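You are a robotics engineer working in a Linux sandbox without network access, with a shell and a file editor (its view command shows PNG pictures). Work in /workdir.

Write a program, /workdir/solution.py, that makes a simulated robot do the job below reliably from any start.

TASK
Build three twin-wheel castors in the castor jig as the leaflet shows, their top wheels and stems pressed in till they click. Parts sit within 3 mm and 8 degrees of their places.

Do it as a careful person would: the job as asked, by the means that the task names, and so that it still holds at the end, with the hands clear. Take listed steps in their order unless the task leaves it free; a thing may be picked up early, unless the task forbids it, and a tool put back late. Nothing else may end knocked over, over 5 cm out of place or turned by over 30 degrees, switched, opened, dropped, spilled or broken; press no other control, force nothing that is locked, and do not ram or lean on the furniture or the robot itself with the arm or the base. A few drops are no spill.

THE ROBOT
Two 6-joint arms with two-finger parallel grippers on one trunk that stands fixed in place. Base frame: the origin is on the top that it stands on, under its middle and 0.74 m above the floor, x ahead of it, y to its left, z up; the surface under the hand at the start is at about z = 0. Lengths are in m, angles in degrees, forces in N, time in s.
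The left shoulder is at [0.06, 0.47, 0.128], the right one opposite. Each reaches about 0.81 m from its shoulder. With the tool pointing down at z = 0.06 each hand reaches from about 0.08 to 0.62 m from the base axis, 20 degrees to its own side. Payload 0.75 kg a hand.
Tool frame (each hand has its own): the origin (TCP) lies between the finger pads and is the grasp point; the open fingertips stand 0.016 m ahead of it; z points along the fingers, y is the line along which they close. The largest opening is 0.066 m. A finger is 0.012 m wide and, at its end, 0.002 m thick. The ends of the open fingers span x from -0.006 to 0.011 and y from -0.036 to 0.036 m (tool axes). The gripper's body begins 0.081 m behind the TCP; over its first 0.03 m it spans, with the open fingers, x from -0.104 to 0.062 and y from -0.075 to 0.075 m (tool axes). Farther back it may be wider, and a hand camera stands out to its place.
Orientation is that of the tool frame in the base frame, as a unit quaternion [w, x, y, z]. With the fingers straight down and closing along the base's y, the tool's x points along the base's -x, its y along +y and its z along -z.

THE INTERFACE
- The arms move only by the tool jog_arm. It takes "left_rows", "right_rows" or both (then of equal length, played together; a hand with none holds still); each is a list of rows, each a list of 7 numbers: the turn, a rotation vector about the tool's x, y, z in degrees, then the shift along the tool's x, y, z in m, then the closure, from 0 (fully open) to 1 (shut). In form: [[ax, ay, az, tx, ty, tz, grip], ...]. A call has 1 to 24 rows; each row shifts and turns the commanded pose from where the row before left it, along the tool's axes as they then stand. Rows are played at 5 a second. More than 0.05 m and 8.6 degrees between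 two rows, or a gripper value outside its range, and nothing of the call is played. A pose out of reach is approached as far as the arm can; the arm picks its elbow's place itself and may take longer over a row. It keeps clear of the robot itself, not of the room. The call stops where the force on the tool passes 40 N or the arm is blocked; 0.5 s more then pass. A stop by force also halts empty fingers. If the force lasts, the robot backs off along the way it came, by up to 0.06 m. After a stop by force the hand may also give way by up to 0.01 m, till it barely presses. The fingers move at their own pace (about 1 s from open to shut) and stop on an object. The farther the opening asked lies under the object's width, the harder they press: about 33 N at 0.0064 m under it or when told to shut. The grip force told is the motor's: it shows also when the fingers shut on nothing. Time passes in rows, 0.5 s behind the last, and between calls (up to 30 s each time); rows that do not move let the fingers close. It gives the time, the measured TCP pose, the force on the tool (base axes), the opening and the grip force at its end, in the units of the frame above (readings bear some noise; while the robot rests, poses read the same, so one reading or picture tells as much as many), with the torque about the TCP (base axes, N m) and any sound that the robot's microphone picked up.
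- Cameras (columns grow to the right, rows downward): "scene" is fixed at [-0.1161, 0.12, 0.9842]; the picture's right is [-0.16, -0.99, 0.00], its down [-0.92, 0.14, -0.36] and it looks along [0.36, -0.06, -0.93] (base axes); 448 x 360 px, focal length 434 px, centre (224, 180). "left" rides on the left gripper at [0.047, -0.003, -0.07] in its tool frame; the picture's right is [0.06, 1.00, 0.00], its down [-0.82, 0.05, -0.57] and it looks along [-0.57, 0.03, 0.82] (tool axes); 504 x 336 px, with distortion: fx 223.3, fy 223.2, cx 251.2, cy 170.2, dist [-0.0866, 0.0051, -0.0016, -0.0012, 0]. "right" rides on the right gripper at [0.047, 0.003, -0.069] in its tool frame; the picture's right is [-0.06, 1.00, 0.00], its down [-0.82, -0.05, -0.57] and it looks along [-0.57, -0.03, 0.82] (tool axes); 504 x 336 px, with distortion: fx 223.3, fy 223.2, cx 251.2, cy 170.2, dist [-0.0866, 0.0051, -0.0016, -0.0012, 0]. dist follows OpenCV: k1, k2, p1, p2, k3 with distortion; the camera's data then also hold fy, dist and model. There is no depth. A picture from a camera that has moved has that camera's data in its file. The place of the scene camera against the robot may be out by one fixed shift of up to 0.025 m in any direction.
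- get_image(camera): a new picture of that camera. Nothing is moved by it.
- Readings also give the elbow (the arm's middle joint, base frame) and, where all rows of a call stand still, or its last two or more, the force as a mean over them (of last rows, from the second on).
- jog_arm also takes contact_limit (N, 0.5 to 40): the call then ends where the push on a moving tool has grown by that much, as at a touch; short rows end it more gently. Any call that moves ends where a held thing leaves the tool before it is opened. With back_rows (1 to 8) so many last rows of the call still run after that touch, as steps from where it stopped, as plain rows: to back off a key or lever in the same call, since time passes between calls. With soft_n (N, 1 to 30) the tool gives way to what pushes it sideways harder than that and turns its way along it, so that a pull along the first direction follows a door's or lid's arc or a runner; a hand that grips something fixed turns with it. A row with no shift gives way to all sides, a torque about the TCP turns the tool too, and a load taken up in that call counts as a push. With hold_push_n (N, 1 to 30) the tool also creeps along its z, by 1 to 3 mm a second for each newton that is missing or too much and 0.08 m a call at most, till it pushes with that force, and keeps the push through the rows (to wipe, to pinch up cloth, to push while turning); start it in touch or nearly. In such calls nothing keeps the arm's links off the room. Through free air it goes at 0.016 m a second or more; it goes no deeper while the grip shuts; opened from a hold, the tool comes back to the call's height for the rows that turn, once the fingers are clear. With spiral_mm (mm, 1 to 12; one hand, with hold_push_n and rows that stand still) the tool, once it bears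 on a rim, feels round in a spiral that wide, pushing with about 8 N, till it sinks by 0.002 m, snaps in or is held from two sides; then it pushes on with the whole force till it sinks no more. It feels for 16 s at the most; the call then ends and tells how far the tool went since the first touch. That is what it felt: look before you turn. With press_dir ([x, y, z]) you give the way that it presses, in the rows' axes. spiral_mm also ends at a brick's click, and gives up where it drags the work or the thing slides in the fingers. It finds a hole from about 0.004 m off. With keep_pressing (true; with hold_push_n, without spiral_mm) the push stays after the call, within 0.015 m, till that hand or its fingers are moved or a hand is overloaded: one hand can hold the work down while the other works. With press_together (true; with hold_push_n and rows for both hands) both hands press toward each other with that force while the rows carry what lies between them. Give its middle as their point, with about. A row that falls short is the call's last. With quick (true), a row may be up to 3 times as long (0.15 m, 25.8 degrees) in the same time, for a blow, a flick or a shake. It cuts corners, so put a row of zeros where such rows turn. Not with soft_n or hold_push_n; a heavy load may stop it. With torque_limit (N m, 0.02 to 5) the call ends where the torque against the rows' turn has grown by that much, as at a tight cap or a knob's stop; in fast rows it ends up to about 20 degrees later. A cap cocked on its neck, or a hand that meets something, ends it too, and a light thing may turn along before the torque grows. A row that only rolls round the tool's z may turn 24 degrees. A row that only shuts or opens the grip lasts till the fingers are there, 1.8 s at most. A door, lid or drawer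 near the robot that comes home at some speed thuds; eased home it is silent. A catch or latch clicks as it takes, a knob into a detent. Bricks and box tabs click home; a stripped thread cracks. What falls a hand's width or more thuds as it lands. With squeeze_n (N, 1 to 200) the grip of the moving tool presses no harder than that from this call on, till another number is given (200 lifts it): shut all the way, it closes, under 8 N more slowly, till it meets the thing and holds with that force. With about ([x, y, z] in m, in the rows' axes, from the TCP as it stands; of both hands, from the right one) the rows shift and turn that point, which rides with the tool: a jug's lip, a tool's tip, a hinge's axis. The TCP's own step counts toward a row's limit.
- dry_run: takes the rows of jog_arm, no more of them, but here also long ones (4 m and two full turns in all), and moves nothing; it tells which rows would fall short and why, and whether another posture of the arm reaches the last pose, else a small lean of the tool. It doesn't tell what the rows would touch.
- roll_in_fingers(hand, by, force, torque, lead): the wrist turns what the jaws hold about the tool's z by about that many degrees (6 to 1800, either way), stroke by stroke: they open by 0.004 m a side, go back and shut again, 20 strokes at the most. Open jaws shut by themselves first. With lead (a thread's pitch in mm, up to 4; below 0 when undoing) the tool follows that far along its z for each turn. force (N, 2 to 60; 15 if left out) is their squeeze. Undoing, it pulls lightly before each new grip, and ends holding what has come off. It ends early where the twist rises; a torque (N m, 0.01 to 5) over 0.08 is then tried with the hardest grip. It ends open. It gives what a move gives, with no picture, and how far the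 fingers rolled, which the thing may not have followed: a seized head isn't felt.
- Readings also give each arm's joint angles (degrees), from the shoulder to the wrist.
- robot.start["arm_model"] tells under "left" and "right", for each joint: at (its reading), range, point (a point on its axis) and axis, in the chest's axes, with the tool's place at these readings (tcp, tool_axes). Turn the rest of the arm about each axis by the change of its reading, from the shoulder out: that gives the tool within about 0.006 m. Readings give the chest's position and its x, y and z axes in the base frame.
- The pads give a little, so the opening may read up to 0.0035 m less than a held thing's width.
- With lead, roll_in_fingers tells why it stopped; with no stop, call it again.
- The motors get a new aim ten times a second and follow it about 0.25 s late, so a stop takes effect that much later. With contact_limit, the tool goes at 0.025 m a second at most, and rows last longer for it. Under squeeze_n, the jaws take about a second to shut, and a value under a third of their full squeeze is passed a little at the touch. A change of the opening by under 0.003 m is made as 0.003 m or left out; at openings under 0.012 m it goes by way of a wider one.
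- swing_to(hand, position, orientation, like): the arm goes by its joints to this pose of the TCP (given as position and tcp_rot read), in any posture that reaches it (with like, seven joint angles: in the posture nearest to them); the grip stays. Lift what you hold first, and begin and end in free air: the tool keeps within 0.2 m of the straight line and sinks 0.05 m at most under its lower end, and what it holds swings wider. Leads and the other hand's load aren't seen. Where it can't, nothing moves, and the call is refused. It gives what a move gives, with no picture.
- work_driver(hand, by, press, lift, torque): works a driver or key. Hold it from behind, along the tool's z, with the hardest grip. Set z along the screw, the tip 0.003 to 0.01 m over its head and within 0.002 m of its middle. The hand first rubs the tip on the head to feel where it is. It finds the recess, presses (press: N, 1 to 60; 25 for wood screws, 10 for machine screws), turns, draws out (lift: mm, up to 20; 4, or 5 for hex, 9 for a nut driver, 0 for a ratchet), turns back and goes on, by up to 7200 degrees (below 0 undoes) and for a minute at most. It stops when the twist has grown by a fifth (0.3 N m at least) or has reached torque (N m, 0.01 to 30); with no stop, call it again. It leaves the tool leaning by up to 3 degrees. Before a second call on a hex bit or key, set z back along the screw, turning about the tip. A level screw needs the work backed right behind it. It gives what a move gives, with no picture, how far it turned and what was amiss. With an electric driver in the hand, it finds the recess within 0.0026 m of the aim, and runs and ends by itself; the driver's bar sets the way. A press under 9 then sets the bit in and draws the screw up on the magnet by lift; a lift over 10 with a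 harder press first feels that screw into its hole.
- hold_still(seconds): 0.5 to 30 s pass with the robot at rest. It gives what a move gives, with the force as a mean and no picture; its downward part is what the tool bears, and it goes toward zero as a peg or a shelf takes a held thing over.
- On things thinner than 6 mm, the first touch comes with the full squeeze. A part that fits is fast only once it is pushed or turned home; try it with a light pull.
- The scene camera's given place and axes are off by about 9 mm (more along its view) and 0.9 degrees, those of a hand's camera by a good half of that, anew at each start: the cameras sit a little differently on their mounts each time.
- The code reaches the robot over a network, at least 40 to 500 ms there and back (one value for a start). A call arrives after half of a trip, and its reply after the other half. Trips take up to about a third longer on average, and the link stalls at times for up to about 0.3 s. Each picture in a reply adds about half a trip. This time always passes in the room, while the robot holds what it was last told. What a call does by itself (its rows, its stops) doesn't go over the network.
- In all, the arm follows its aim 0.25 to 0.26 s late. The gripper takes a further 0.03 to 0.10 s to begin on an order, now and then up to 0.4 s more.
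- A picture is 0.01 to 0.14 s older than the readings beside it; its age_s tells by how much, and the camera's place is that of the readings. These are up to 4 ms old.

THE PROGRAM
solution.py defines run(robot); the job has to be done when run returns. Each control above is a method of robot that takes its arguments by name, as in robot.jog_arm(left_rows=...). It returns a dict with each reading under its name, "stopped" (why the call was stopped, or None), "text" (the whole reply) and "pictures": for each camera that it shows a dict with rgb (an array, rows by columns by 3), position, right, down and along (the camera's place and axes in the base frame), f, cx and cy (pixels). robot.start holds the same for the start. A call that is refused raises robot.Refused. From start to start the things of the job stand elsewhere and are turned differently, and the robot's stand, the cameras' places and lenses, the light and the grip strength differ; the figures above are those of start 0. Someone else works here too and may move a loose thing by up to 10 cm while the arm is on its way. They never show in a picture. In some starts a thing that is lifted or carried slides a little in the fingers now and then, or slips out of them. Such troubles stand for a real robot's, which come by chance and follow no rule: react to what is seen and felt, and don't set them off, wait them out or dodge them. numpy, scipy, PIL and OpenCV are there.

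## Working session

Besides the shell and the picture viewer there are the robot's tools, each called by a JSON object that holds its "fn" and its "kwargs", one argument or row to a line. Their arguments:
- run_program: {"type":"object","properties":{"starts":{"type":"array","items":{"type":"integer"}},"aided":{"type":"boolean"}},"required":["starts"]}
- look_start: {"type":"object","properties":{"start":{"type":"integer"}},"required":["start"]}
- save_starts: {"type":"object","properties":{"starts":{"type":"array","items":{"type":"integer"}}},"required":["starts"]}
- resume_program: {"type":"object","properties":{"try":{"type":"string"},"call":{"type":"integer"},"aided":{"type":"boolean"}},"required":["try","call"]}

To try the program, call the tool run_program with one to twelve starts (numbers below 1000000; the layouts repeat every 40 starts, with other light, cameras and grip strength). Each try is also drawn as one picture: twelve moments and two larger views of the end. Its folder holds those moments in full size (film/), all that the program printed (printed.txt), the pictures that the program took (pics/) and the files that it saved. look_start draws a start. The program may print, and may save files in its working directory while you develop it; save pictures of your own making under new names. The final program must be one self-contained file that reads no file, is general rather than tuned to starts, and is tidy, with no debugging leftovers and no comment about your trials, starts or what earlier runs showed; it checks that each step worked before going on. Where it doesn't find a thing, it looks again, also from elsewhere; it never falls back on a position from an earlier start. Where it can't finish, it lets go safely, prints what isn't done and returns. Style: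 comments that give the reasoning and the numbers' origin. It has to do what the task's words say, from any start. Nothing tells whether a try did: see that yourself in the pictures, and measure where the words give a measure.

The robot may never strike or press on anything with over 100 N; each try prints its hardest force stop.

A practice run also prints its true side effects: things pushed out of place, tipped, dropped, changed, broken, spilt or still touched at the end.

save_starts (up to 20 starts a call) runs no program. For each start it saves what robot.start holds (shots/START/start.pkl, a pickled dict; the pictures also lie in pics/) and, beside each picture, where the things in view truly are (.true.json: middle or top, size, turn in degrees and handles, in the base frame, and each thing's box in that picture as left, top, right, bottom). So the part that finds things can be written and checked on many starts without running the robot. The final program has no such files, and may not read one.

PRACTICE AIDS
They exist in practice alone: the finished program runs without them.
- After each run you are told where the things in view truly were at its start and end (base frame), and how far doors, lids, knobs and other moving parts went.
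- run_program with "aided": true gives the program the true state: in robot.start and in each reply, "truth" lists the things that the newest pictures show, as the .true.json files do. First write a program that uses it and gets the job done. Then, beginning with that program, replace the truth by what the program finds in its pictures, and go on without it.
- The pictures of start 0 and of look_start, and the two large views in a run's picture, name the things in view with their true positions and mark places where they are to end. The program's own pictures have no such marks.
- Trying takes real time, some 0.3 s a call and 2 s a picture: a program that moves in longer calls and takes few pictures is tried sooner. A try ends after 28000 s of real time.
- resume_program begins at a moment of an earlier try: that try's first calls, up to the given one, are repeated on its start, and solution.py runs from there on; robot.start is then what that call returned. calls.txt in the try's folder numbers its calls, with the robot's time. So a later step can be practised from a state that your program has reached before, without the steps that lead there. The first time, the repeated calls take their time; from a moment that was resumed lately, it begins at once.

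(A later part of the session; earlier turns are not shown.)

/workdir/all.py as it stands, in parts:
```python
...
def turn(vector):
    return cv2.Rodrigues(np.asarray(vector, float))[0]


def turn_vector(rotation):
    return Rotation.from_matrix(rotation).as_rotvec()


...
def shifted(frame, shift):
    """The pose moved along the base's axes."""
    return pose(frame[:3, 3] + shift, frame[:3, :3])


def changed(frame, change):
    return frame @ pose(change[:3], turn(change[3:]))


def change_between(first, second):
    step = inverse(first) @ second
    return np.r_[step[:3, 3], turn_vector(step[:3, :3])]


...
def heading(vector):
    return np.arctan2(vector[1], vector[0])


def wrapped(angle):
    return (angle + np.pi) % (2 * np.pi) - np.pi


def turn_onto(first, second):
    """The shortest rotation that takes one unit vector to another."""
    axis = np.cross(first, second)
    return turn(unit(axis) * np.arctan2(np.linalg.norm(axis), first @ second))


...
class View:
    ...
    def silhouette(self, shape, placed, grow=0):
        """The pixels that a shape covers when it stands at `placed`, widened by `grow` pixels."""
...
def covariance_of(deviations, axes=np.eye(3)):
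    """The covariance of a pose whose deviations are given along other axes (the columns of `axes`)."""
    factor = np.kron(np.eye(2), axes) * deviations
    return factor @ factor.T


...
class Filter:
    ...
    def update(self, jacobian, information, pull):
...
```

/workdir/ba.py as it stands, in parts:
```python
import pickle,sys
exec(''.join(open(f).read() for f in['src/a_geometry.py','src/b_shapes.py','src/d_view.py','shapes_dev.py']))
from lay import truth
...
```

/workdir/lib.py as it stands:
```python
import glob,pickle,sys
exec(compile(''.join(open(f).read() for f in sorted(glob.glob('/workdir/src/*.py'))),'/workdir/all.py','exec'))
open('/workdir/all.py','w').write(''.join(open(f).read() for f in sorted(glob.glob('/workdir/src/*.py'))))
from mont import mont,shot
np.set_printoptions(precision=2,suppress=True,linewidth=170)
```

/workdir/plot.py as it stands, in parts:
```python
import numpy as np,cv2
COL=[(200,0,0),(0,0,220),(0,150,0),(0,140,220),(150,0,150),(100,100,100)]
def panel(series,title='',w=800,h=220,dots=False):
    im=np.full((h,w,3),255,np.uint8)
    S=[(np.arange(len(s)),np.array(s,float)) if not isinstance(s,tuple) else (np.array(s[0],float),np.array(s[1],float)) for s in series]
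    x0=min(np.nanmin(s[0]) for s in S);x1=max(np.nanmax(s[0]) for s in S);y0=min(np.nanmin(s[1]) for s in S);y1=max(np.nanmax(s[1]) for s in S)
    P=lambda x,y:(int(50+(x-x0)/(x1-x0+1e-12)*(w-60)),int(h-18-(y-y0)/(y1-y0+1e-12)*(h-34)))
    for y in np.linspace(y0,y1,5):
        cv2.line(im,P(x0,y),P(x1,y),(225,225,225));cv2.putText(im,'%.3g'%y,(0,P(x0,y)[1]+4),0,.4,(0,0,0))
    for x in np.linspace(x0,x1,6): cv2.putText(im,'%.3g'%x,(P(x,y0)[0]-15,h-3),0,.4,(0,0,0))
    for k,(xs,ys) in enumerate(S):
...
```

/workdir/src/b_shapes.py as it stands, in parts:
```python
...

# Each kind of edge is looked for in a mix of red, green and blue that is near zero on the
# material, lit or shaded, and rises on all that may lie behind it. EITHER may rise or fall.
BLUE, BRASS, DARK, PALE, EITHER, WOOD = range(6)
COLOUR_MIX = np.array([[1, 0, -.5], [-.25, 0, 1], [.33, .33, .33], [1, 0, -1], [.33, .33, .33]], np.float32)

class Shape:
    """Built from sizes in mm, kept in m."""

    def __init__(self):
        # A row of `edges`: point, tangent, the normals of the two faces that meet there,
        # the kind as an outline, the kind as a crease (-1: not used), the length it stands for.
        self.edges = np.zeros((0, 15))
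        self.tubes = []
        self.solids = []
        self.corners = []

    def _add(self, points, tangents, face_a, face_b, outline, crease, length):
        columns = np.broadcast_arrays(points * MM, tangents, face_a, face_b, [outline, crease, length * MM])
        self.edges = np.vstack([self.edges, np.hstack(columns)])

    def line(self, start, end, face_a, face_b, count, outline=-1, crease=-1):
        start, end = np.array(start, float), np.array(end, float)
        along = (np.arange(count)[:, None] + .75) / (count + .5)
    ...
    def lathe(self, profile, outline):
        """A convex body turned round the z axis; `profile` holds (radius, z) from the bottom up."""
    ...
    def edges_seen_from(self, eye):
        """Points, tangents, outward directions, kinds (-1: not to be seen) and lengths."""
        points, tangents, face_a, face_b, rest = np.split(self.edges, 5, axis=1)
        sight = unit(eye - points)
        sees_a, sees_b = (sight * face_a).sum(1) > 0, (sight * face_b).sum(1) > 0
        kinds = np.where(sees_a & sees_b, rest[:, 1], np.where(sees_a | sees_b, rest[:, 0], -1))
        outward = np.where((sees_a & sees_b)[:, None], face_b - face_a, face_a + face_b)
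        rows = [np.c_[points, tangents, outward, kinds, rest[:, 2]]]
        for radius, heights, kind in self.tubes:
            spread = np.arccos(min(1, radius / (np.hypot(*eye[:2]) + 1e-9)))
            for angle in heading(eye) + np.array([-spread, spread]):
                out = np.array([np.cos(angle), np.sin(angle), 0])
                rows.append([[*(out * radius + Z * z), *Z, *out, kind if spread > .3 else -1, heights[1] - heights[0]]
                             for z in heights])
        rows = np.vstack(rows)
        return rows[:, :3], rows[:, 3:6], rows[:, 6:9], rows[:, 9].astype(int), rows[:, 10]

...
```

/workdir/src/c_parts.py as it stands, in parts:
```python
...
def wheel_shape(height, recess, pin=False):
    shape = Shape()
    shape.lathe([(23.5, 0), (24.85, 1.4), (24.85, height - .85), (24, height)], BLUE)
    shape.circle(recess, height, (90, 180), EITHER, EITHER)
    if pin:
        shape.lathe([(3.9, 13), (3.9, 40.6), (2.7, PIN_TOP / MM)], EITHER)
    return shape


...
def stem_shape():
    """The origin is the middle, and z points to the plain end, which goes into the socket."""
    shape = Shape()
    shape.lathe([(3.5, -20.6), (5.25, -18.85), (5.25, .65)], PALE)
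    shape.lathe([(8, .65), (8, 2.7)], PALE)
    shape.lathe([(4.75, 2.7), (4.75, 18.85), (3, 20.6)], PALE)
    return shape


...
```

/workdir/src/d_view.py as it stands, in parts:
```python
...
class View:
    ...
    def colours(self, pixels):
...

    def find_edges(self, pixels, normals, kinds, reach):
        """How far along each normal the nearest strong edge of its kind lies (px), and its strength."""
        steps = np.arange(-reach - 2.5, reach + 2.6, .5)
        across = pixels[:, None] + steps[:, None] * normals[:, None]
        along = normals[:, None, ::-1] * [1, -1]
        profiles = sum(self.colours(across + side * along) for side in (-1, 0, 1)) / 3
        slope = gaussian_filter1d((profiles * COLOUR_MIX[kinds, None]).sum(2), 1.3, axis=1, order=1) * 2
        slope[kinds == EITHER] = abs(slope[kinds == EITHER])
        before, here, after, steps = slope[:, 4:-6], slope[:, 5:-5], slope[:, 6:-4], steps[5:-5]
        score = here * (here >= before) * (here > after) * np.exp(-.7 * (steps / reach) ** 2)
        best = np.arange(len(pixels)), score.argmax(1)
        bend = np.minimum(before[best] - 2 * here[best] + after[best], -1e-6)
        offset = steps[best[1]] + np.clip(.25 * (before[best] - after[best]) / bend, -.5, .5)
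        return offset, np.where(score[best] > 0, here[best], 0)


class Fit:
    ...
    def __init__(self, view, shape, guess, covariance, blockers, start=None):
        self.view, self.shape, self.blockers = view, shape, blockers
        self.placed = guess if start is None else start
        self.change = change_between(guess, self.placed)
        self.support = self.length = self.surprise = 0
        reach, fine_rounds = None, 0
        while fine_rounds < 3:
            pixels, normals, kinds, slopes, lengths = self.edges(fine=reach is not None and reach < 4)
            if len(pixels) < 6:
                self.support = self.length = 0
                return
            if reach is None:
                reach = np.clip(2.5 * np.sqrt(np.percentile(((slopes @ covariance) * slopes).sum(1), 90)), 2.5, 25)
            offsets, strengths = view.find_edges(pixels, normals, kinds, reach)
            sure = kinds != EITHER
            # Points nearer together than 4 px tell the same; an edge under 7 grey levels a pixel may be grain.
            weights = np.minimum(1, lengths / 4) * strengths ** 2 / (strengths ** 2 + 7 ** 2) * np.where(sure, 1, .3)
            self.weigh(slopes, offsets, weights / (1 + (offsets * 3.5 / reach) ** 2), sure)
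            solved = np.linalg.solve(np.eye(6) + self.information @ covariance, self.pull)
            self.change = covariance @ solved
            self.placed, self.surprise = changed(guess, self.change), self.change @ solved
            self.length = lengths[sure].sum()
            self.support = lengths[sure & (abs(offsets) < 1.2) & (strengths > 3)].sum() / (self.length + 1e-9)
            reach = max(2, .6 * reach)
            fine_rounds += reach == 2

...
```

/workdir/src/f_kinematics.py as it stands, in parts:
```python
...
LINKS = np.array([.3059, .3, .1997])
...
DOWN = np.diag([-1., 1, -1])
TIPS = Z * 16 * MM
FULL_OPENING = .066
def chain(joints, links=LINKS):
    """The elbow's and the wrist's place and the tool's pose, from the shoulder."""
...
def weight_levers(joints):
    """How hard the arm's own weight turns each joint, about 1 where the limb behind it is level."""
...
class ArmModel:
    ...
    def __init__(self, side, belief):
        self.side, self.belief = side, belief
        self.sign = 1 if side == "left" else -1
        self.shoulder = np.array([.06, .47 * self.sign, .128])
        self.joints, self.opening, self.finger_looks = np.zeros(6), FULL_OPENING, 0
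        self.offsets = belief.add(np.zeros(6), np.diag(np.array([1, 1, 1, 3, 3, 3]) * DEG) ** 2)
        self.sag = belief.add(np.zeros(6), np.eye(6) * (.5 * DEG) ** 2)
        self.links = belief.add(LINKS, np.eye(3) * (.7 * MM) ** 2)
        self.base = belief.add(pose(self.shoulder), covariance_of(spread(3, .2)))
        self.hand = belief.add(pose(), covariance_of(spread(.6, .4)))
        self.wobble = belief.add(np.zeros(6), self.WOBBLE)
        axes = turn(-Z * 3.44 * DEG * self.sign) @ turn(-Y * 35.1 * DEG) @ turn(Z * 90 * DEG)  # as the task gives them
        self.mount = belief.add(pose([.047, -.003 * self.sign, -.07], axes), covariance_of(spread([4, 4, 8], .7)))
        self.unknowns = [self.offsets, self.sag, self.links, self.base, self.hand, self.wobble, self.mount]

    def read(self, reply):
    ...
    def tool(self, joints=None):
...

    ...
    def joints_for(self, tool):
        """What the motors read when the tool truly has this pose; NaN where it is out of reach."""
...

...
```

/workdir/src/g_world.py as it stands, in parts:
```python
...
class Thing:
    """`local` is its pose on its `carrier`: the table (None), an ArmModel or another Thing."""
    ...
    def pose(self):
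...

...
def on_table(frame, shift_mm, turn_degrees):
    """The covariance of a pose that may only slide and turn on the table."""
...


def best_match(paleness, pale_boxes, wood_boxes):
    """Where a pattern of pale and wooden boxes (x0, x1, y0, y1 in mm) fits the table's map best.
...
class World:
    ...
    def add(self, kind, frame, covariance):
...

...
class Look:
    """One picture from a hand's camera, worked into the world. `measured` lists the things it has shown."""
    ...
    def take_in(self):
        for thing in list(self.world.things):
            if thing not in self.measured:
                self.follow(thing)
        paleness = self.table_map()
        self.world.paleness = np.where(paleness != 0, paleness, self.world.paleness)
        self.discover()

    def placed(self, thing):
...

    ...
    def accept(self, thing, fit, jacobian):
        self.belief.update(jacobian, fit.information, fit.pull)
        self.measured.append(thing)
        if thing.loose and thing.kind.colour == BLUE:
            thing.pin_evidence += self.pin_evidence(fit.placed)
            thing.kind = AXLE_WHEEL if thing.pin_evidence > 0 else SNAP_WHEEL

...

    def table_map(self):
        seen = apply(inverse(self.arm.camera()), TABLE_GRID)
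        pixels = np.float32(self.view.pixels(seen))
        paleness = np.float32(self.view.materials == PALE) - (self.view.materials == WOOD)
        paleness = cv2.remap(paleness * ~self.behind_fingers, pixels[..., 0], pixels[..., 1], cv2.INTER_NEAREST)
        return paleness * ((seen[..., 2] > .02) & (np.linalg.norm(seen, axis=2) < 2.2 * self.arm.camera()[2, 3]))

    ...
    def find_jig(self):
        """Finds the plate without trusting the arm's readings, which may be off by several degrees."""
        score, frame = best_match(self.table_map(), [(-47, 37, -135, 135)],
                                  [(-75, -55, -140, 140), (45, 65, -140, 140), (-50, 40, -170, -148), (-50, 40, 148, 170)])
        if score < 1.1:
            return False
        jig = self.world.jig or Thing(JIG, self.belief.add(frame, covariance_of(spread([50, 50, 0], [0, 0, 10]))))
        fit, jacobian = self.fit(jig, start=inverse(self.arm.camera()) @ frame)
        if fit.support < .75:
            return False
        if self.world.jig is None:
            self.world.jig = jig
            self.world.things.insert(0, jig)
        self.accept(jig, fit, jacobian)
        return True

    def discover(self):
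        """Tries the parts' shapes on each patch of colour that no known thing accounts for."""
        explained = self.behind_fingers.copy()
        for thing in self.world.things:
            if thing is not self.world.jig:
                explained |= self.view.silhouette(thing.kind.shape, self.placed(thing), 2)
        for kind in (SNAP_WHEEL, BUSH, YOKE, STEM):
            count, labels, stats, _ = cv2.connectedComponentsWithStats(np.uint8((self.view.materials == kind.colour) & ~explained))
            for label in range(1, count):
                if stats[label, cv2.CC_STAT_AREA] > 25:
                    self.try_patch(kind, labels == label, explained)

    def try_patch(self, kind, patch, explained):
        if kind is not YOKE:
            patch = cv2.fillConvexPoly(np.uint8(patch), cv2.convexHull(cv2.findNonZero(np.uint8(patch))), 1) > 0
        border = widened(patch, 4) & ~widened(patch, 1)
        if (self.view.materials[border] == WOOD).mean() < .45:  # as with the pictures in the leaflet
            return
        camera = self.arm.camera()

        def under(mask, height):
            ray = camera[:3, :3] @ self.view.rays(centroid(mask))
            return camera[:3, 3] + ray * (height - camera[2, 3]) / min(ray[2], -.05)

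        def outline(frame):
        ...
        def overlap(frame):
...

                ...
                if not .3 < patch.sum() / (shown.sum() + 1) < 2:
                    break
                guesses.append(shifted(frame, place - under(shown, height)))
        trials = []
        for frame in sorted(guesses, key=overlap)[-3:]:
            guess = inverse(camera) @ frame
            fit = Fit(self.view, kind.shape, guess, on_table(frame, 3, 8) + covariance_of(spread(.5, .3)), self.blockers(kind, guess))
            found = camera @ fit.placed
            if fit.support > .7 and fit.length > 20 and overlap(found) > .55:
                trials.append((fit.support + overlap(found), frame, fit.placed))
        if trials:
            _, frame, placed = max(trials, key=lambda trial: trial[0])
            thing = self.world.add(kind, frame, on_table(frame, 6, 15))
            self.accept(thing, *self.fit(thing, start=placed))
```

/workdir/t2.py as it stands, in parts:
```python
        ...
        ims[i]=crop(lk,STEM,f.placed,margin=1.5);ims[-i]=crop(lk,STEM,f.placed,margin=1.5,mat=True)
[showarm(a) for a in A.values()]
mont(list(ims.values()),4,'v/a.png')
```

View /workdir/v/a.png

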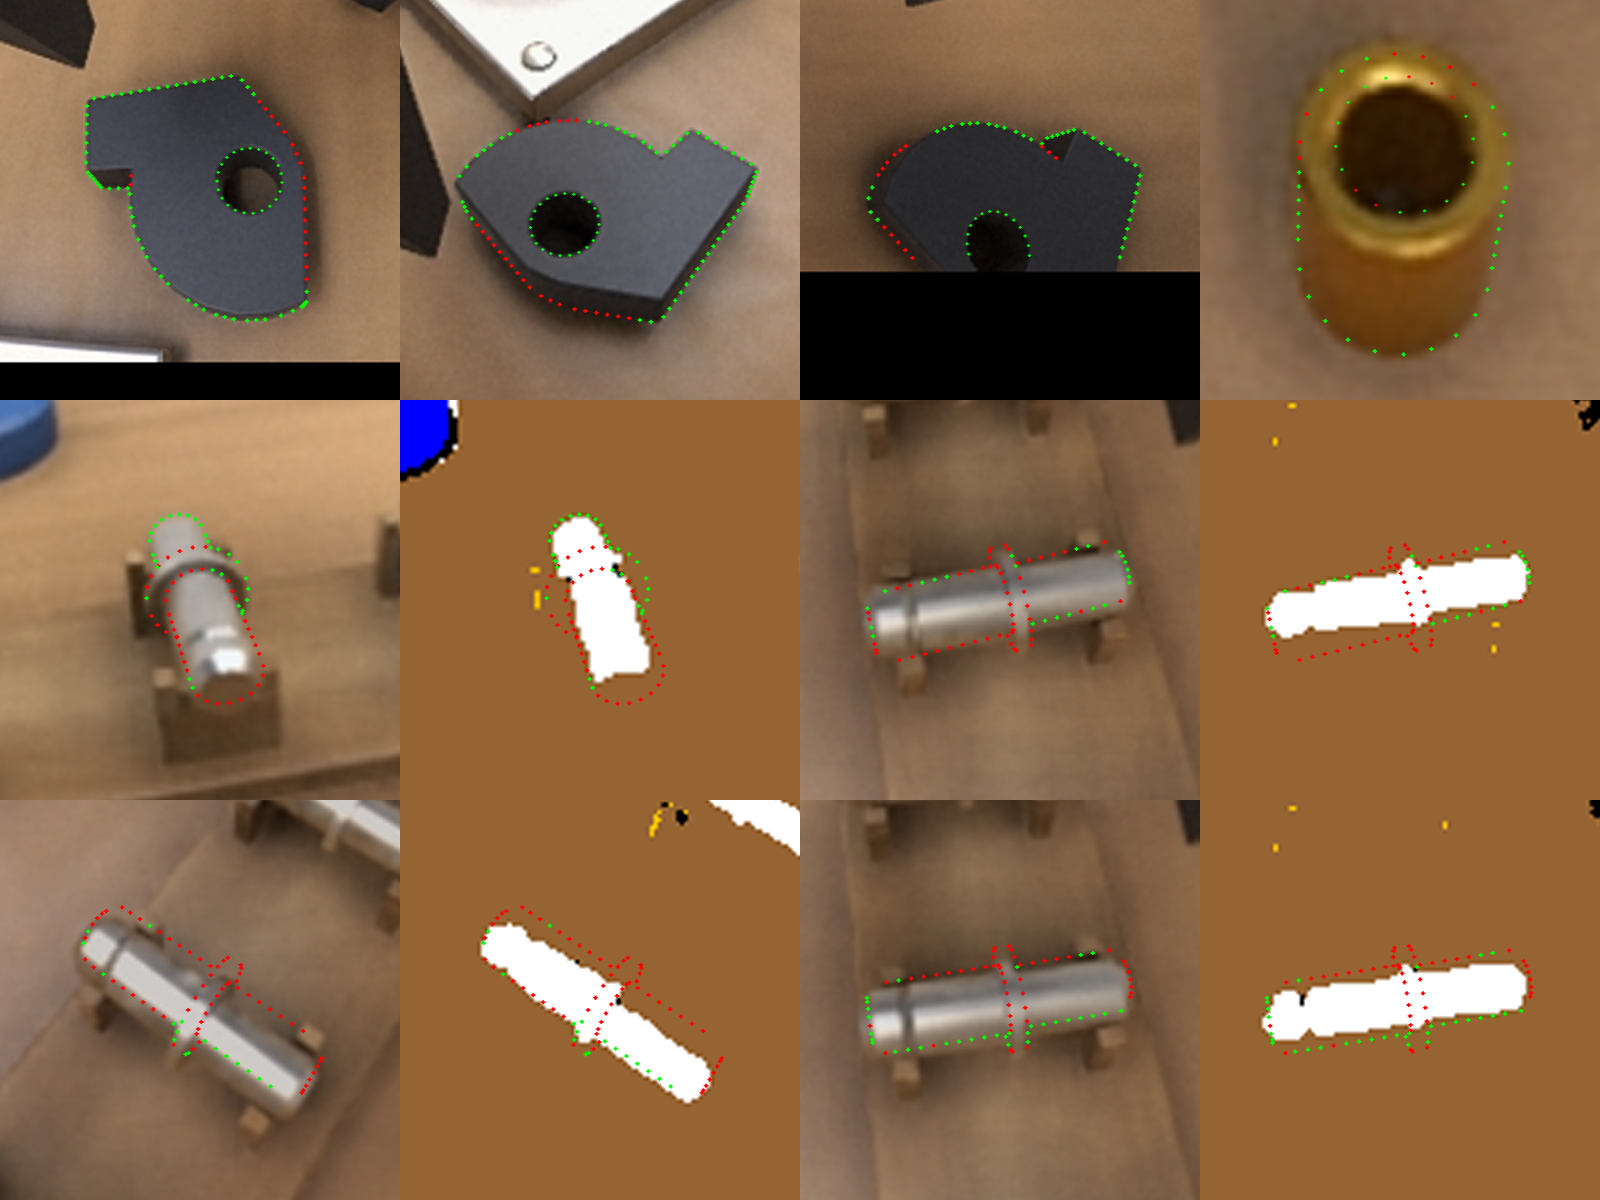

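```bash
cd /workdir && python - <<'E'
s=open('src/b_shapes.py').read()
a=s.index('# Each kind of edge');b=s.index('class Shape')
s=s[:a]+'''BLUE, BRASS, DARK, PALE, EITHER, WOOD = range(6)  # materials; an edge of the kind EITHER is a mere change of brightness


'''+s[b:]
s=s.replace('''    """Built from sizes in mm, kept in m."""

    def __init__(self):
''','''    """Built from sizes in mm, kept in m.

    Polished steel looks like the table wherever it mirrors the table. Of a `polished` shape only
    the faces count that mirror the room above, which lies along its -x.
    """

    def __init__(self, polished=False):
        self.polished = polished
''')
a=s.index('        sees_a, sees_b');b=s.index('                out = np.array([np.cos(angle)')
s=s[:a]+'''
        def shows(face):
            facing = (sight * face).sum(1)
            return (facing > 0) & ((2 * facing * face[:, 0] < sight[:, 0]) | (not self.polished))

        sees_a, sees_b = shows(face_a), shows(face_b)
        kinds = np.where(sees_a & sees_b, rest[:, 1], np.where(sees_a | sees_b, rest[:, 0], -1))
        seen, other = np.where(sees_a[:, None], [face_a, face_b], [face_b, face_a])
        outward = other - seen * (seen * other).sum(1, keepdims=True)
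        rows = [np.c_[points, tangents, outward, kinds, rest[:, 2]]]
        for radius, heights, kind in self.tubes:
            middle, spread = heading(eye), np.arccos(min(1, radius / (np.hypot(*eye[:2]) + 1e-9)))
            if self.polished:
                middle, spread = np.pi + wrapped(middle - np.pi) / 2, np.pi / 4
            for angle in (middle - spread, middle + spread):
'''+s[b:]
s=s.replace('spread','half_width')
open('src/b_shapes.py','w').write(s)
s=open('src/c_parts.py').read()
s=s.replace('''    shape = Shape()
    shape.lathe([(3.5, -20.6)''','''    shape = Shape(polished=True)
    shape.lathe([(3.5, -20.6)''').replace("(8, 2.7)], PALE","(8, 2.7)], EITHER")
open('src/c_parts.py','w').write(s)
s=open('src/d_view.py').read()
s=s.replace('''        profiles = sum(self.colours(across + side * along) for side in (-1, 0, 1)) / 3
        slope = gaussian_filter1d((profiles * COLOUR_MIX[kinds, None]).sum(2), 1.3, axis=1, order=1) * 2
''','''        red, green, blue = sum(self.colours(across + side * along) for side in (-1, 0, 1)).transpose(2, 0, 1) / 3
        # For each material a mix of colours that is near zero on it, lit or shaded, and rises on all that may lie behind it.
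        mixes = [red - .5 * blue, blue - .25 * red, .6 * abs(red - .9 * blue) + .4 * green, 1.5 * (red - blue), green]
        slope = gaussian_filter1d(np.choose(kinds[:, None], mixes), 1.3, axis=1, order=1) * 2
''')
s=s.replace("(abs(offsets) < 1.2)","(abs(offsets) < 1 + .25 * MM * np.linalg.norm(slopes[:, :3], axis=1))")
open('src/d_view.py','w').write(s)
s=open('src/g_world.py').read()
s=s.replace("overlap(found) > .55","overlap(found) > .45")
open('src/g_world.py','w').write(s)
E
sed -i 's/^\[showarm/show(W);[showarm/' t2.py; python t2.py
```

```text
match 1.3072093 [ 0.3  -0.01] 3.0
match 1.0726064 [ 0.31 -0.03] 6.0
match 1.5071161 [ 0.31 -0.01] 6.0
0.7323150583569658 [-0.01 -0.02  0.73  0.53 -0.    0.  ]
0.7916863221723031 [-0.01 -0.15  0.98 -0.41 -0.01  0.  ]
0.6990364257814006 [-0.02  0.96  0.49 -1.01  0.02 -0.  ]
0.8843663634666334 [-0.02 -0.19  1.04 -0.59 -0.01  0.  ]
  jig [307.5   5.9   0. ] 1.1 [0.76 0.6  0.   0.   0.   0.13] 0
  axle wheel [374.5  37.9   0.3] 0.0 [ 0.73  0.64  0.06  0.1   0.1  15.  ] 259
  yoke [360.5 181.    0. ] 13.1 [0.62 0.65 0.06 0.1  0.1  0.14] 0
  top wheel [378.1 -66.3  -0. ] -0.0 [ 0.86  0.64  0.07  0.12  0.12 15.  ] -50
  bush [221.  -38.4   0. ] 0.0 [ 0.82  0.6   0.08  0.15  0.14 15.  ] 0
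  bush [140.8  91.4  -0. ] 0.0 [ 0.69  0.65  0.1   0.15  0.15 15.  ] 0
  axle wheel [137.6   9.6   0.2] -0.0 [ 0.76  0.66  0.09  0.12  0.12 15.  ] 62
  yoke [409.3 266.6   0. ] -33.9 [0.75 0.58 0.09 0.12 0.12 0.18] 0
  axle wheel [241.3 327.3   0.3] 0.0 [ 0.7   0.6   0.1   0.13  0.13 15.  ] 114
  bush [214.1 270.6   0.1] -0.0 [ 0.66  0.6   0.11  0.14  0.14 15.  ] 0
  yoke [358.9 428.1  -0. ] -19.4 [0.9  0.68 0.13 0.14 0.14 0.53] 0
  stem [ 244.  -209.9   21.3] 0.4 [0.13 0.61 1.09 0.32 0.2  0.21] 0
  top wheel [ 357.4 -212.1    0.1] -0.0 [ 1.1   0.63  0.1   0.13  0.13 15.  ] -41
  stem [ 244.8 -256.    21.6] 1.2 [0.14 0.61 1.17 0.25 0.2  0.21] 0
  stem [ 245.5 -301.1   21.4] 1.3 [0.19 0.64 1.26 0.49 0.21 0.21] 0
  top wheel [ 109.7 -228.2    0. ] 0.0 [ 1.13  0.7   0.13  0.13  0.13 15.  ] -44
left off [0.45 0.22 0.29 2.06 0.94 0.21] sag [ 0.04 -0.15 -0.16  0.01] links [-0.32 -0.08  0.04] 
 base [-2.39 -0.87  0.06  0.21 -0.34  0.02] hand [ 0.07  0.15 -0.3   0.25  0.25  0.26] mount [ 47.48  -3.   -71.9 ]
right off [ 0.41  0.16  0.29  2.25 -3.27  2.91] sag [ 0.   -0.14 -0.19 -0.13] links [-0.32 -0.32  0.01] 
 base [ 1.34  0.15  0.59 -0.06 -0.35  0.02] hand [ 0.03  0.17  0.28 -0.06  0.2   0.42] mount [ 52.96   1.93 -81.39]
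```

View /workdir/v/a.png

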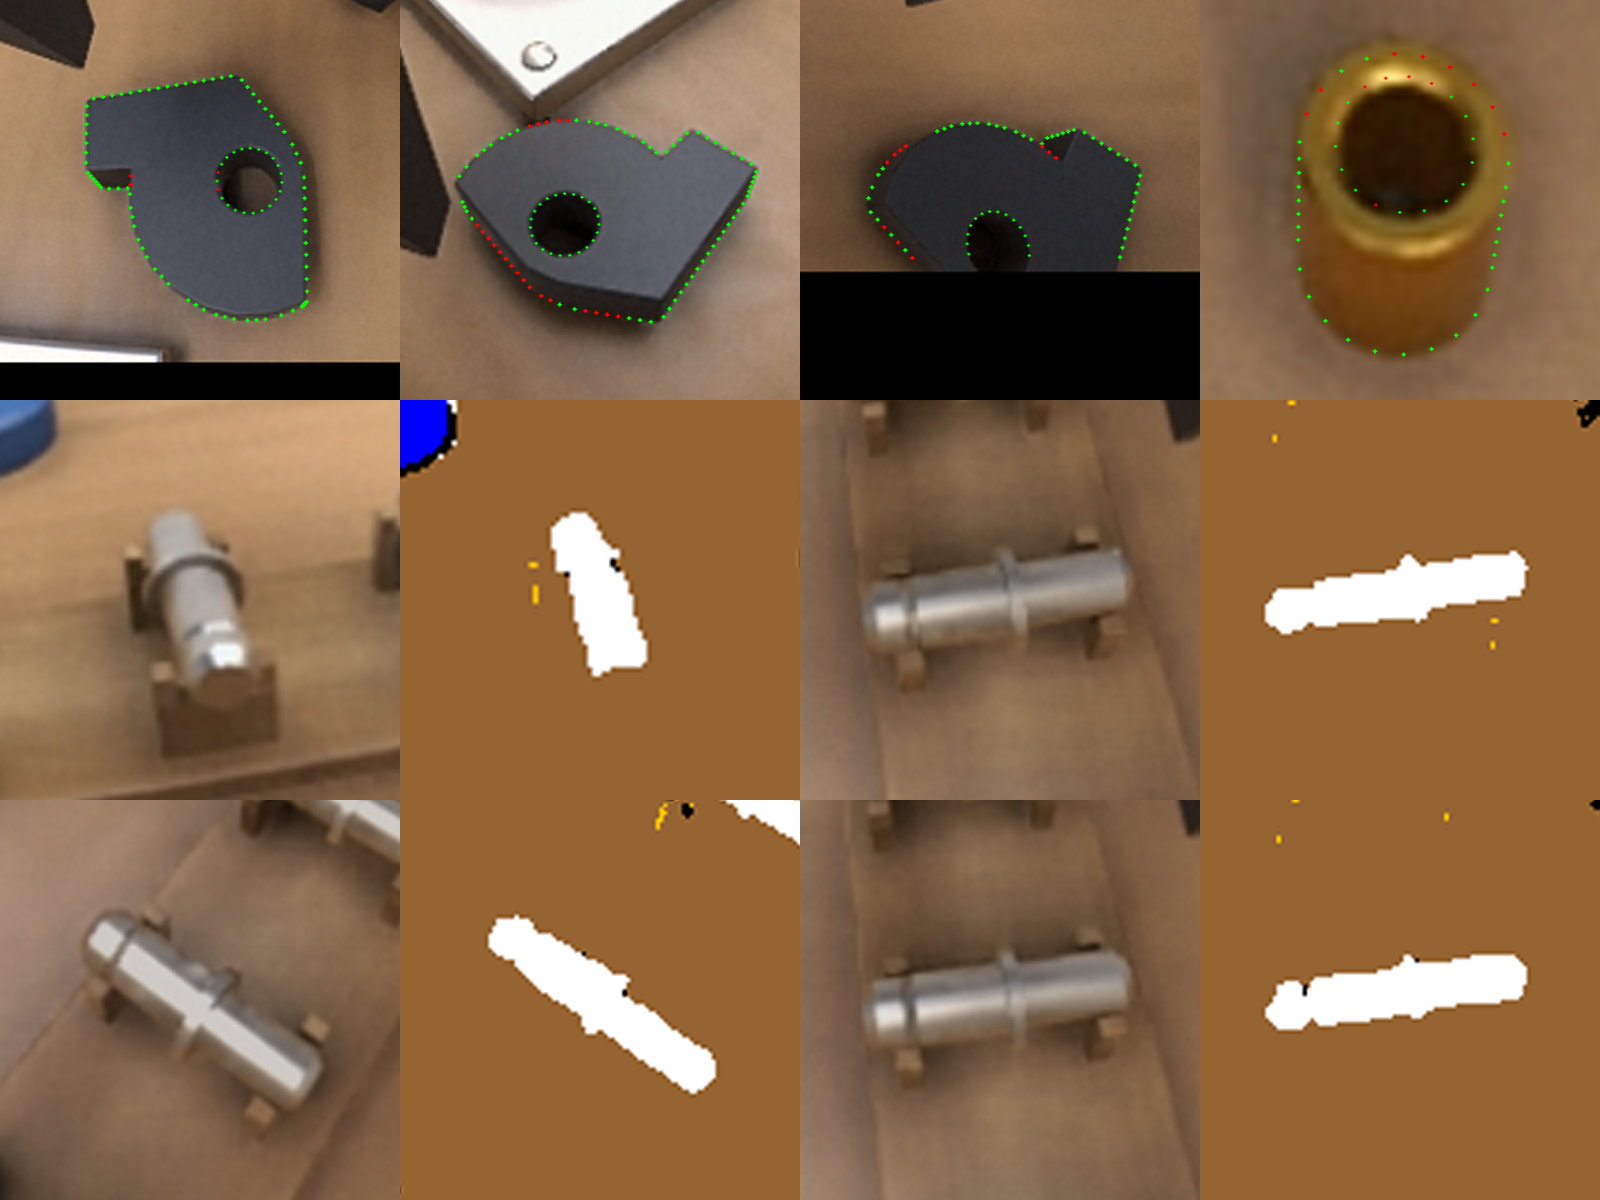

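```bash
cd /workdir && python - <<'E'
s=open('src/g_world.py').read()
s=s.replace('''        paleness = self.table_map()
        self.world.paleness = np.where(paleness != 0, paleness, self.world.paleness)
        self.discover()
''','''        paleness = self.table_map(self.behind_fingers | self.view.silhouette(JIG.shape, self.placed(self.world.jig), 2))
        self.world.paleness = np.where(paleness != 0, paleness, self.world.paleness)
        if self.world.leaflet is None:
            self.find_leaflet()
        self.discover()
''')
s=s.replace("def table_map(self):","def table_map(self, left_out):").replace("paleness * ~self.behind_fingers","paleness * ~left_out").replace("best_match(self.table_map(),","best_match(self.table_map(self.behind_fingers),")
s=s.replace('''    def discover(self):''','''    def find_leaflet(self):
        score, frame = best_match(self.world.paleness, [(5, 40, -200, 200)],
                                  [(-35, -8, -200, 200), (0, 30, -275, -230), (0, 30, 230, 275)])
        if score > 1.35:
            leaflet = Thing(LEAFLET, self.belief.add(frame, on_table(frame, 15, 4) + covariance_of(spread(1, [.2, 1, 0]))))
            fit, jacobian = self.fit(leaflet)
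            if fit.support > .7 and fit.length > 80:
                self.world.leaflet = leaflet
                self.world.things.append(leaflet)
                self.accept(leaflet, fit, jacobian)

    def discover(self):''')
s=s.replace('''        self.belief.update(jacobian, fit.information, fit.pull)
        self.measured.append(thing)''','''        trust = .02 if thing.kind is LEAFLET else 1  # its shape is only roughly known
        self.belief.update(jacobian, trust * fit.information, trust * fit.pull)
        self.measured.append(thing)''')
open('src/g_world.py','w').write(s)
s=open('src/f_kinematics.py').read()
s=s.replace("TIPS = Z * 16 * MM","TIPS = np.array([3.2, 0, 16]) * MM  # midway between the fingertips, in the tool's axes")
open('src/f_kinematics.py','w').write(s)
E
cat > src/h_arm.py <<'E'


def hand_pose(tips, yaw=0, lean=0):
    """The tool's pose with its fingertips at a point, its camera looking along `yaw`, and leaning that way."""
    rotation = turn(Z * yaw) @ turn(-Y * lean) @ DOWN
    return pose(np.asarray(tips) - rotation @ TIPS, rotation)


class Arm(ArmModel):
    """Moves an arm whose joints hang behind their commands by their load and their friction."""

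    def __init__(self, robot, side, world):
        super().__init__(side, world.belief)
        self.robot, self.world = robot, world
        self.read(robot.start)
        self.command, self.closure = self.reading, 0
        self.extra_lead = np.zeros((2, 6))  # learnt on the way, for each joint moving down and up

    def look(self):
        look = Look(self.world, self, self.robot.get_image(camera=self.side)["pictures"][self.side])
        self.calibrated = self.calibrated or look.find_jig()
        if self.calibrated:
            look.take_in()
        return look

    def lead(self, joints, directions):
        """How far each command has to lie from where its joint is to stop; with no direction, to rest unstrained."""
        load = weight_levers(joints)[1]
        droop = np.array([0, .15 + .92 * load, .55, 0, 0, 0]) * DEG
        friction = np.array([.2, .25 + .44 * load, .48, .15, .15, .3]) * DEG
        return directions * friction - droop + abs(directions) * self.extra_lead[(directions > 0) * 1, range(6)]

    def aim(self, joints, directions=np.zeros(6)):
        return shifted(chain(joints + self.lead(joints, directions))[2], self.shoulder)

    def play(self, commands, **options):
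        """Sends commanded poses as rows. Returns whether all were played."""
        rows = []
        for command in commands:
            step = change_between(self.command, command)
            count = int(max(np.linalg.norm(step[:3]) / .045, np.linalg.norm(step[3:]) / (8.4 * DEG))) + 1
            for left in range(count, 0, -1):
                step = change_between(self.command, command) / left
                rows.append([*map(float, step[3:] / DEG), *map(float, step[:3]), self.closure])
                self.command = changed(self.command, step)
        for first in range(0, len(rows), 24):
            self.reply = self.robot.jog_arm(**{self.side + "_rows": rows[first:first + 24]}, **options)
            self.read(self.reply)
            if self.reply["stopped"]:
                self.command = self.reading  # the robot does the same at a stop
                return False
        return True

    def swing(self, tool):
        """Goes by the joints, in free air. It also sets the commanded pose, which rows only change."""
        self.command = self.aim(self.joints_for(tool))
        *vector, w = Rotation.from_matrix(self.command[:3, :3]).as_quat().tolist()
        self.read(self.robot.swing_to(hand=self.side, position=self.command[:3, 3].tolist(), orientation=[w, *vector]))

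    def line(self, start, end, step):
        """Poses on a straight line. The hand turns the way that keeps the wrist's roll within its range."""
        def parts(tool):
            lean = turn_onto(-Z, tool[:3, 2])
            waist = heading(tool[:3, 3] - LINKS[2] * tool[:3, 2] - self.shoulder)
            return np.r_[tool[:3, 3], turn_vector(lean), waist + wrapped(heading(-lean.T @ tool[:3, 0]) - waist)]

        first, last = parts(start), parts(end)
        count = int(max(np.linalg.norm((last - first)[:3]) / step, np.linalg.norm((last - first)[3:]) / (7 * DEG))) + 1
        return [pose(between[:3], turn(between[3:6]) @ turn(Z * between[6]) @ DOWN)
                for between in np.linspace(first, last, count + 1)[1:]]

    def drive(self, path):
        """Leads each joint along a path by its friction, and then lets it rest, so that it doesn't creep on."""
        commands, directions, before = [], np.zeros(6), self.joints
        for joints in path:
            directions = np.clip(directions + (joints - before) / (.02 * DEG), -1, 1)
            commands.append(self.aim(joints, directions))
            before = joints
        return self.play(commands + commands[-1:] * 2 + [self.aim(before)])

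    def move(self, *tools, step=.035):
        corners = [self.tool(), *tools]
        path = [self.joints_for(tool) for pair in zip(corners, corners[1:]) for tool in self.line(*pair, step)]
        return self.drive([joints for joints in path if np.isfinite(joints).all()])

    def set_opening(self, opening):
        self.closure = float(np.clip(1 - opening / FULL_OPENING, 0, 1))
        self.play([self.command] * 3)
E
sed -i 's/self.joints, self.opening, self.finger_looks = np.zeros(6), FULL_OPENING, 0/self.joints, self.opening, self.finger_looks, self.calibrated = np.zeros(6), FULL_OPENING, 0, False/' src/f_kinematics.py
cat > devtail.py <<'E'


import pickle,time,copy
np.set_printoptions(precision=2,suppress=True,linewidth=170)
class Rec:
    def __init__(s,robot): s.r=robot;s.start=robot.start;s.Refused=robot.Refused;s.log=[('start',{},{k:v for k,v in robot.start.items() if k!='pictures'})]
    def __getattr__(s,name):
        if name.startswith('__'): raise AttributeError(name)
        def f(**k):
            r=getattr(s.r,name)(**k);q=dict(r)
            if q.get('pictures'): q['pictures']={c:{**p,'rgb':cv2.imencode('.png',p['rgb'])[1]} for c,p in q['pictures'].items()}
            s.log.append((name,k,q));return r
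        return f
    def __getstate__(s): return {}
    def __setstate__(s,d): pass
def run(robot):
    rec=Rec(robot)
    try: main(rec)
    except Exception:
        import traceback;print(traceback.format_exc())
    finally: pickle.dump(rec.log,open('log.pkl','wb'))
E
cat > mk.sh <<'E'
#!/bin/bash
cat src/*.py devtail.py $1 > solution.py; python -m py_compile solution.py
E
chmod +x mk.sh
cat > e1.py <<'E'
SURVEY=[(.21,.10,0,0),(.25,.12,-90,0),(.30,.15,-180,0),(.13,.22,-180,10),(.25,.40,0,0),(.36,.28,0,0),(.42,.33,0,18),(.38,.03,0,5)]
def survey(robot):
    W=World();A=[Arm(robot,s,W) for s in('left','right')]
    for a in A:
        a.swing(pose([*a.reading[:2,3],.3],DOWN));a.move(hand_pose([.3,.47*a.sign,.28]))
    for a in A:
        for x,y,yaw,lean in SURVEY:
            a.move(hand_pose([x,y*a.sign,.285],yaw*a.sign*DEG,lean*DEG));lk=a.look()
            print(a.side,a.calibrated,len(W.things),len(lk.measured),W.leaflet is not None)
        a.move(hand_pose([.3,.47*a.sign,.28]))
    return W,A
def main(robot):
    W,A=survey(robot)
    rng=np.random.default_rng(0);M=[]
    for a in A[:1]:
        for p in([.22,.2,.1],[.25,-.05,.1]):
            a.move(hand_pose(p,-60*DEG));q0=a.joints.copy()
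            for k in range(40):
                q=a.joints.copy();d=np.sign(q0-q+rng.normal(size=6)*.3*DEG)
                off=a.lead(q,d)+d*rng.uniform(-.15,.45,6)*DEG
                c=shifted(chain(q+off)[2],a.shoulder)
                a.play([c]*3+[a.aim(q+d*np.maximum(0,d*(off-a.lead(q,d))))])
                M.append((q,d,off,a.lead(q,d),a.joints-q))
    pickle.dump(M,open('m.pkl','wb'))
    print('\n'*3000)
E
./mk.sh e1.py
```

```text
(no output)
```

{"fn": "run_program", "kwargs": {
  "starts": [0,7,12]
}}

```text
start 0: the program ran to its end; ended at 201 s after 122 calls; force stops 0; side effects: none; picture: runs/007_start0/film.png
truly, at the start (base frame, m): axle wheel middle [0.135, 0.007, 0.021], turned -167.0 degrees; brass bush middle [0.218, -0.043, 0.008], turned 101.0 degrees; castor yoke middle [0.349, 0.171, 0.008], turned -78.0 degrees; axle wheel middle [0.373, 0.031, 0.021], turned -169.0 degrees; brass bush middle [0.14, 0.089, 0.008], turned 93.0 degrees; castor yoke middle [0.401, 0.266, 0.008], turned -125.0 degrees; axle wheel middle [0.245, 0.323, 0.021], turned 21.0 degrees; brass bush middle [0.217, 0.266, 0.008], turned 86.0 degrees; castor yoke middle [0.352, 0.425, 0.008], turned -111.0 degrees; snap wheel middle [0.374, -0.074, 0.008], turned 71.0 degrees; castor stem middle [0.237, -0.215, 0.021], turned -90.0 degrees; snap wheel middle [0.102, -0.23, 0.008], turned 166.0 degrees; castor stem middle [0.237, -0.261, 0.021], turned -90.0 degrees; snap wheel middle [0.351, -0.219, 0.008], turned -122.0 degrees; castor stem middle [0.237, -0.306, 0.021], turned -90.0 degrees; leaflet middle [0.586, 0.045, 0.133], turned -86.0 degrees
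truly, at the end (base frame, m): axle wheel middle [0.135, 0.007, 0.021], turned -167.0 degrees; brass bush middle [0.218, -0.043, 0.008], turned 101.0 degrees; castor yoke middle [0.349, 0.171, 0.008], turned -78.0 degrees; axle wheel middle [0.373, 0.031, 0.021], turned -169.0 degrees; brass bush middle [0.14, 0.089, 0.008], turned 93.0 degrees; castor yoke middle [0.401, 0.266, 0.008], turned -125.0 degrees; castor yoke middle [0.352, 0.425, 0.008], turned -111.0 degrees; snap wheel middle [0.374, -0.074, 0.008], turned 71.0 degrees; castor stem middle [0.237, -0.215, 0.021], turned -90.0 degrees; snap wheel middle [0.102, -0.23, 0.008], turned 166.0 degrees; castor stem middle [0.237, -0.261, 0.021], turned -90.0 degrees; snap wheel middle [0.351, -0.219, 0.008], turned -122.0 degrees; castor stem middle [0.237, -0.306, 0.021], turned -90.0 degrees; leaflet middle [0.586, 0.045, 0.133], turned -86.0 degrees

start 7: the program ran to its end; ended at 207 s after 122 calls; force stops 0; side effects: none; picture: runs/007_start7/film.png
truly, at the start (base frame, m): axle wheel middle [0.095, -0.076, 0.021], turned 1.0 degrees; brass bush middle [0.372, -0.127, 0.008], turned 137.0 degrees; castor yoke middle [0.288, 0.143, 0.008], turned -73.0 degrees; axle wheel middle [0.457, 0.332, 0.021], turned -78.0 degrees; brass bush middle [0.167, 0.132, 0.008], turned 170.0 degrees; castor yoke middle [0.366, 0.243, 0.008], turned -71.0 degrees; axle wheel middle [0.22, 0.333, 0.021], turned -179.0 degrees; brass bush middle [0.19, -0.008, 0.008], turned 155.0 degrees; castor yoke middle [0.447, 0.249, 0.008], turned -95.0 degrees; snap wheel middle [0.357, -0.424, 0.008], turned 71.0 degrees; castor stem middle [0.187, -0.264, 0.021], turned -90.0 degrees;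 snap wheel middle [0.246, -0.499, 0.008], turned 154.0 degrees; castor stem middle [0.187, -0.311, 0.021], turned -90.0 degrees; snap wheel middle [0.104, -0.236, 0.008], turned 81.0 degrees; castor stem middle [0.187, -0.356, 0.021], turned -90.0 degrees; leaflet middle [0.534, -0.053, 0.133], turned -94.0 degrees
truly, at the end (base frame, m): axle wheel middle [0.095, -0.076, 0.021], turned 1.0 degrees; brass bush middle [0.372, -0.127, 0.008], turned 137.0 degrees; castor yoke middle [0.288, 0.143, 0.008], turned -73.0 degrees; axle wheel middle [0.457, 0.332, 0.021], turned -78.0 degrees; brass bush middle [0.167, 0.132, 0.008], turned 170.0 degrees; castor yoke middle [0.366, 0.243, 0.008], turned -71.0 degrees; axle wheel middle [0.22, 0.333, 0.021], turned -179.0 degrees; brass bush middle [0.19, -0.008, 0.008], turned 155.0 degrees; castor yoke middle [0.447, 0.249, 0.008], turned -95.0 degrees; snap wheel middle [0.357, -0.424, 0.008], turned 71.0 degrees; castor stem middle [0.187, -0.264, 0.021], turned -90.0 degrees; snap wheel middle [0.246, -0.499, 0.008], turned 154.0 degrees; castor stem middle [0.187, -0.311, 0.021], turned -90.0 degrees; snap wheel middle [0.104, -0.236, 0.008], turned 81.0 degrees; castor stem middle [0.187, -0.356, 0.021], turned -90.0 degrees; leaflet middle [0.534, -0.053, 0.133], turned -94.0 degrees

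start 12: the program ran to its end; ended at 195 s after 122 calls; force stops 0; side effects: none; picture: runs/007_start12/film.png
truly, at the start (base frame, m): axle wheel middle [0.078, 0.128, 0.021], turned 56.0 degrees; brass bush middle [0.108, 0.03, 0.008], turned 8.0 degrees; castor yoke middle [0.229, 0.183, 0.008], turned -79.0 degrees; axle wheel middle [0.394, 0.046, 0.021], turned -9.0 degrees; brass bush middle [0.408, -0.053, 0.008], turned -102.0 degrees; castor yoke middle [0.243, 0.297, 0.008], turned -85.0 degrees; axle wheel middle [0.412, 0.287, 0.021], turned -42.0 degrees; brass bush middle [0.365, 0.121, 0.008], turned 27.0 degrees; castor yoke middle [0.316, 0.279, 0.008], turned -98.0 degrees; snap wheel middle [0.175, -0.174, 0.008], turned 145.0 degrees; castor stem middle [0.187, -0.264, 0.021], turned -90.0 degrees; snap wheel middle [0.142, -0.031, 0.008], turned -68.0 degrees; castor stem middle [0.187, -0.311, 0.021], turned -90.0 degrees; snap wheel middle [0.309, -0.355, 0.008], turned -26.0 degrees; castor stem middle [0.187, -0.356, 0.021], turned -90.0 degrees; leaflet middle [0.555, -0.142, 0.133], turned -91.0 degrees
truly, at the end (base frame, m): axle wheel middle [0.078, 0.128, 0.021], turned 56.0 degrees; brass bush middle [0.108, 0.03, 0.008], turned 8.0 degrees; castor yoke middle [0.229, 0.183, 0.008], turned -79.0 degrees; axle wheel middle [0.394, 0.046, 0.021], turned -9.0 degrees; brass bush middle [0.408, -0.053, 0.008], turned -102.0 degrees; castor yoke middle [0.243, 0.297, 0.008], turned -85.0 degrees; axle wheel middle [0.412, 0.287, 0.021], turned -42.0 degrees; brass bush middle [0.365, 0.121, 0.008], turned 27.0 degrees; castor yoke middle [0.316, 0.279, 0.008], turned -98.0 degrees; snap wheel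 middle [0.175, -0.174, 0.008], turned 145.0 degrees; castor stem middle [0.187, -0.264, 0.021], turned -90.0 degrees; snap wheel middle [0.142, -0.031, 0.008], turned -68.0 degrees; castor stem middle [0.187, -0.311, 0.021], turned -90.0 degrees; snap wheel middle [0.309, -0.355, 0.008], turned -26.0 degrees; castor stem middle [0.187, -0.356, 0.021], turned -90.0 degrees; leaflet middle [0.555, -0.142, 0.133], turned -91.0 degrees
```

```bash
cd /workdir; for n in 0 7 12; do grep -v '^$' runs/007_start$n/printed.txt | tr '\n' ';' | sed 's/True/T/g;s/False/F/g'; echo; done; python - <<'E'
import pickle,numpy as np,cv2
from plot import panel
M=[pickle.load(open(f'runs/007_start{n}/m.pkl','rb')) for n in(0,7,12)]
rows=[]
for j in range(6):
    row=[]
    for h in(slice(0,40),slice(40,80)):
        S=[]
        for m in M:
            a=np.array(m[h]);q,d,off,lead,mv=a.transpose(1,0,2)
            S.append((np.degrees(off[:,j]),np.degrees(mv[:,j])))
        S.append((np.degrees(lead[:,j]),0*lead[:,j]))
        row.append(panel(S,f'joint {j}',700,200,True))
    rows.append(np.hstack(row))
cv2.imwrite('v/a.png',np.vstack(rows))
E
```

```text
left T 10 10 T;left T 12 9 T;left T 14 12 T;left T 14 0 T;left T 14 7 T;left T 15 7 T;left T 15 1 T;left T 15 5 T;right T 16 15 T;right T 18 12 T;right T 18 11 T;right T 18 3 T;right T 18 8 T;right T 18 5 T;right T 18 1 T;right T 18 5 T;
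left T 7 7 T;left T 10 7 T;left T 11 6 T;left T 11 0 T;left T 12 7 T;left T 12 6 T;left T 12 3 T;left T 12 5 T;right T 15 12 T;right T 16 11 T;right T 17 10 T;right T 17 2 T;right T 17 8 T;right T 17 4 T;right T 17 1 T;right T 17 5 T;
left T 10 10 F;left T 12 9 T;left T 14 10 T;left T 14 2 T;left T 15 7 T;left T 16 6 T;left T 16 1 T;left T 16 4 T;right T 17 13 T;right T 17 11 T;right T 17 10 T;right T 18 3 T;right T 18 7 T;right T 18 6 T;right T 18 1 T;right T 18 5 T;
```

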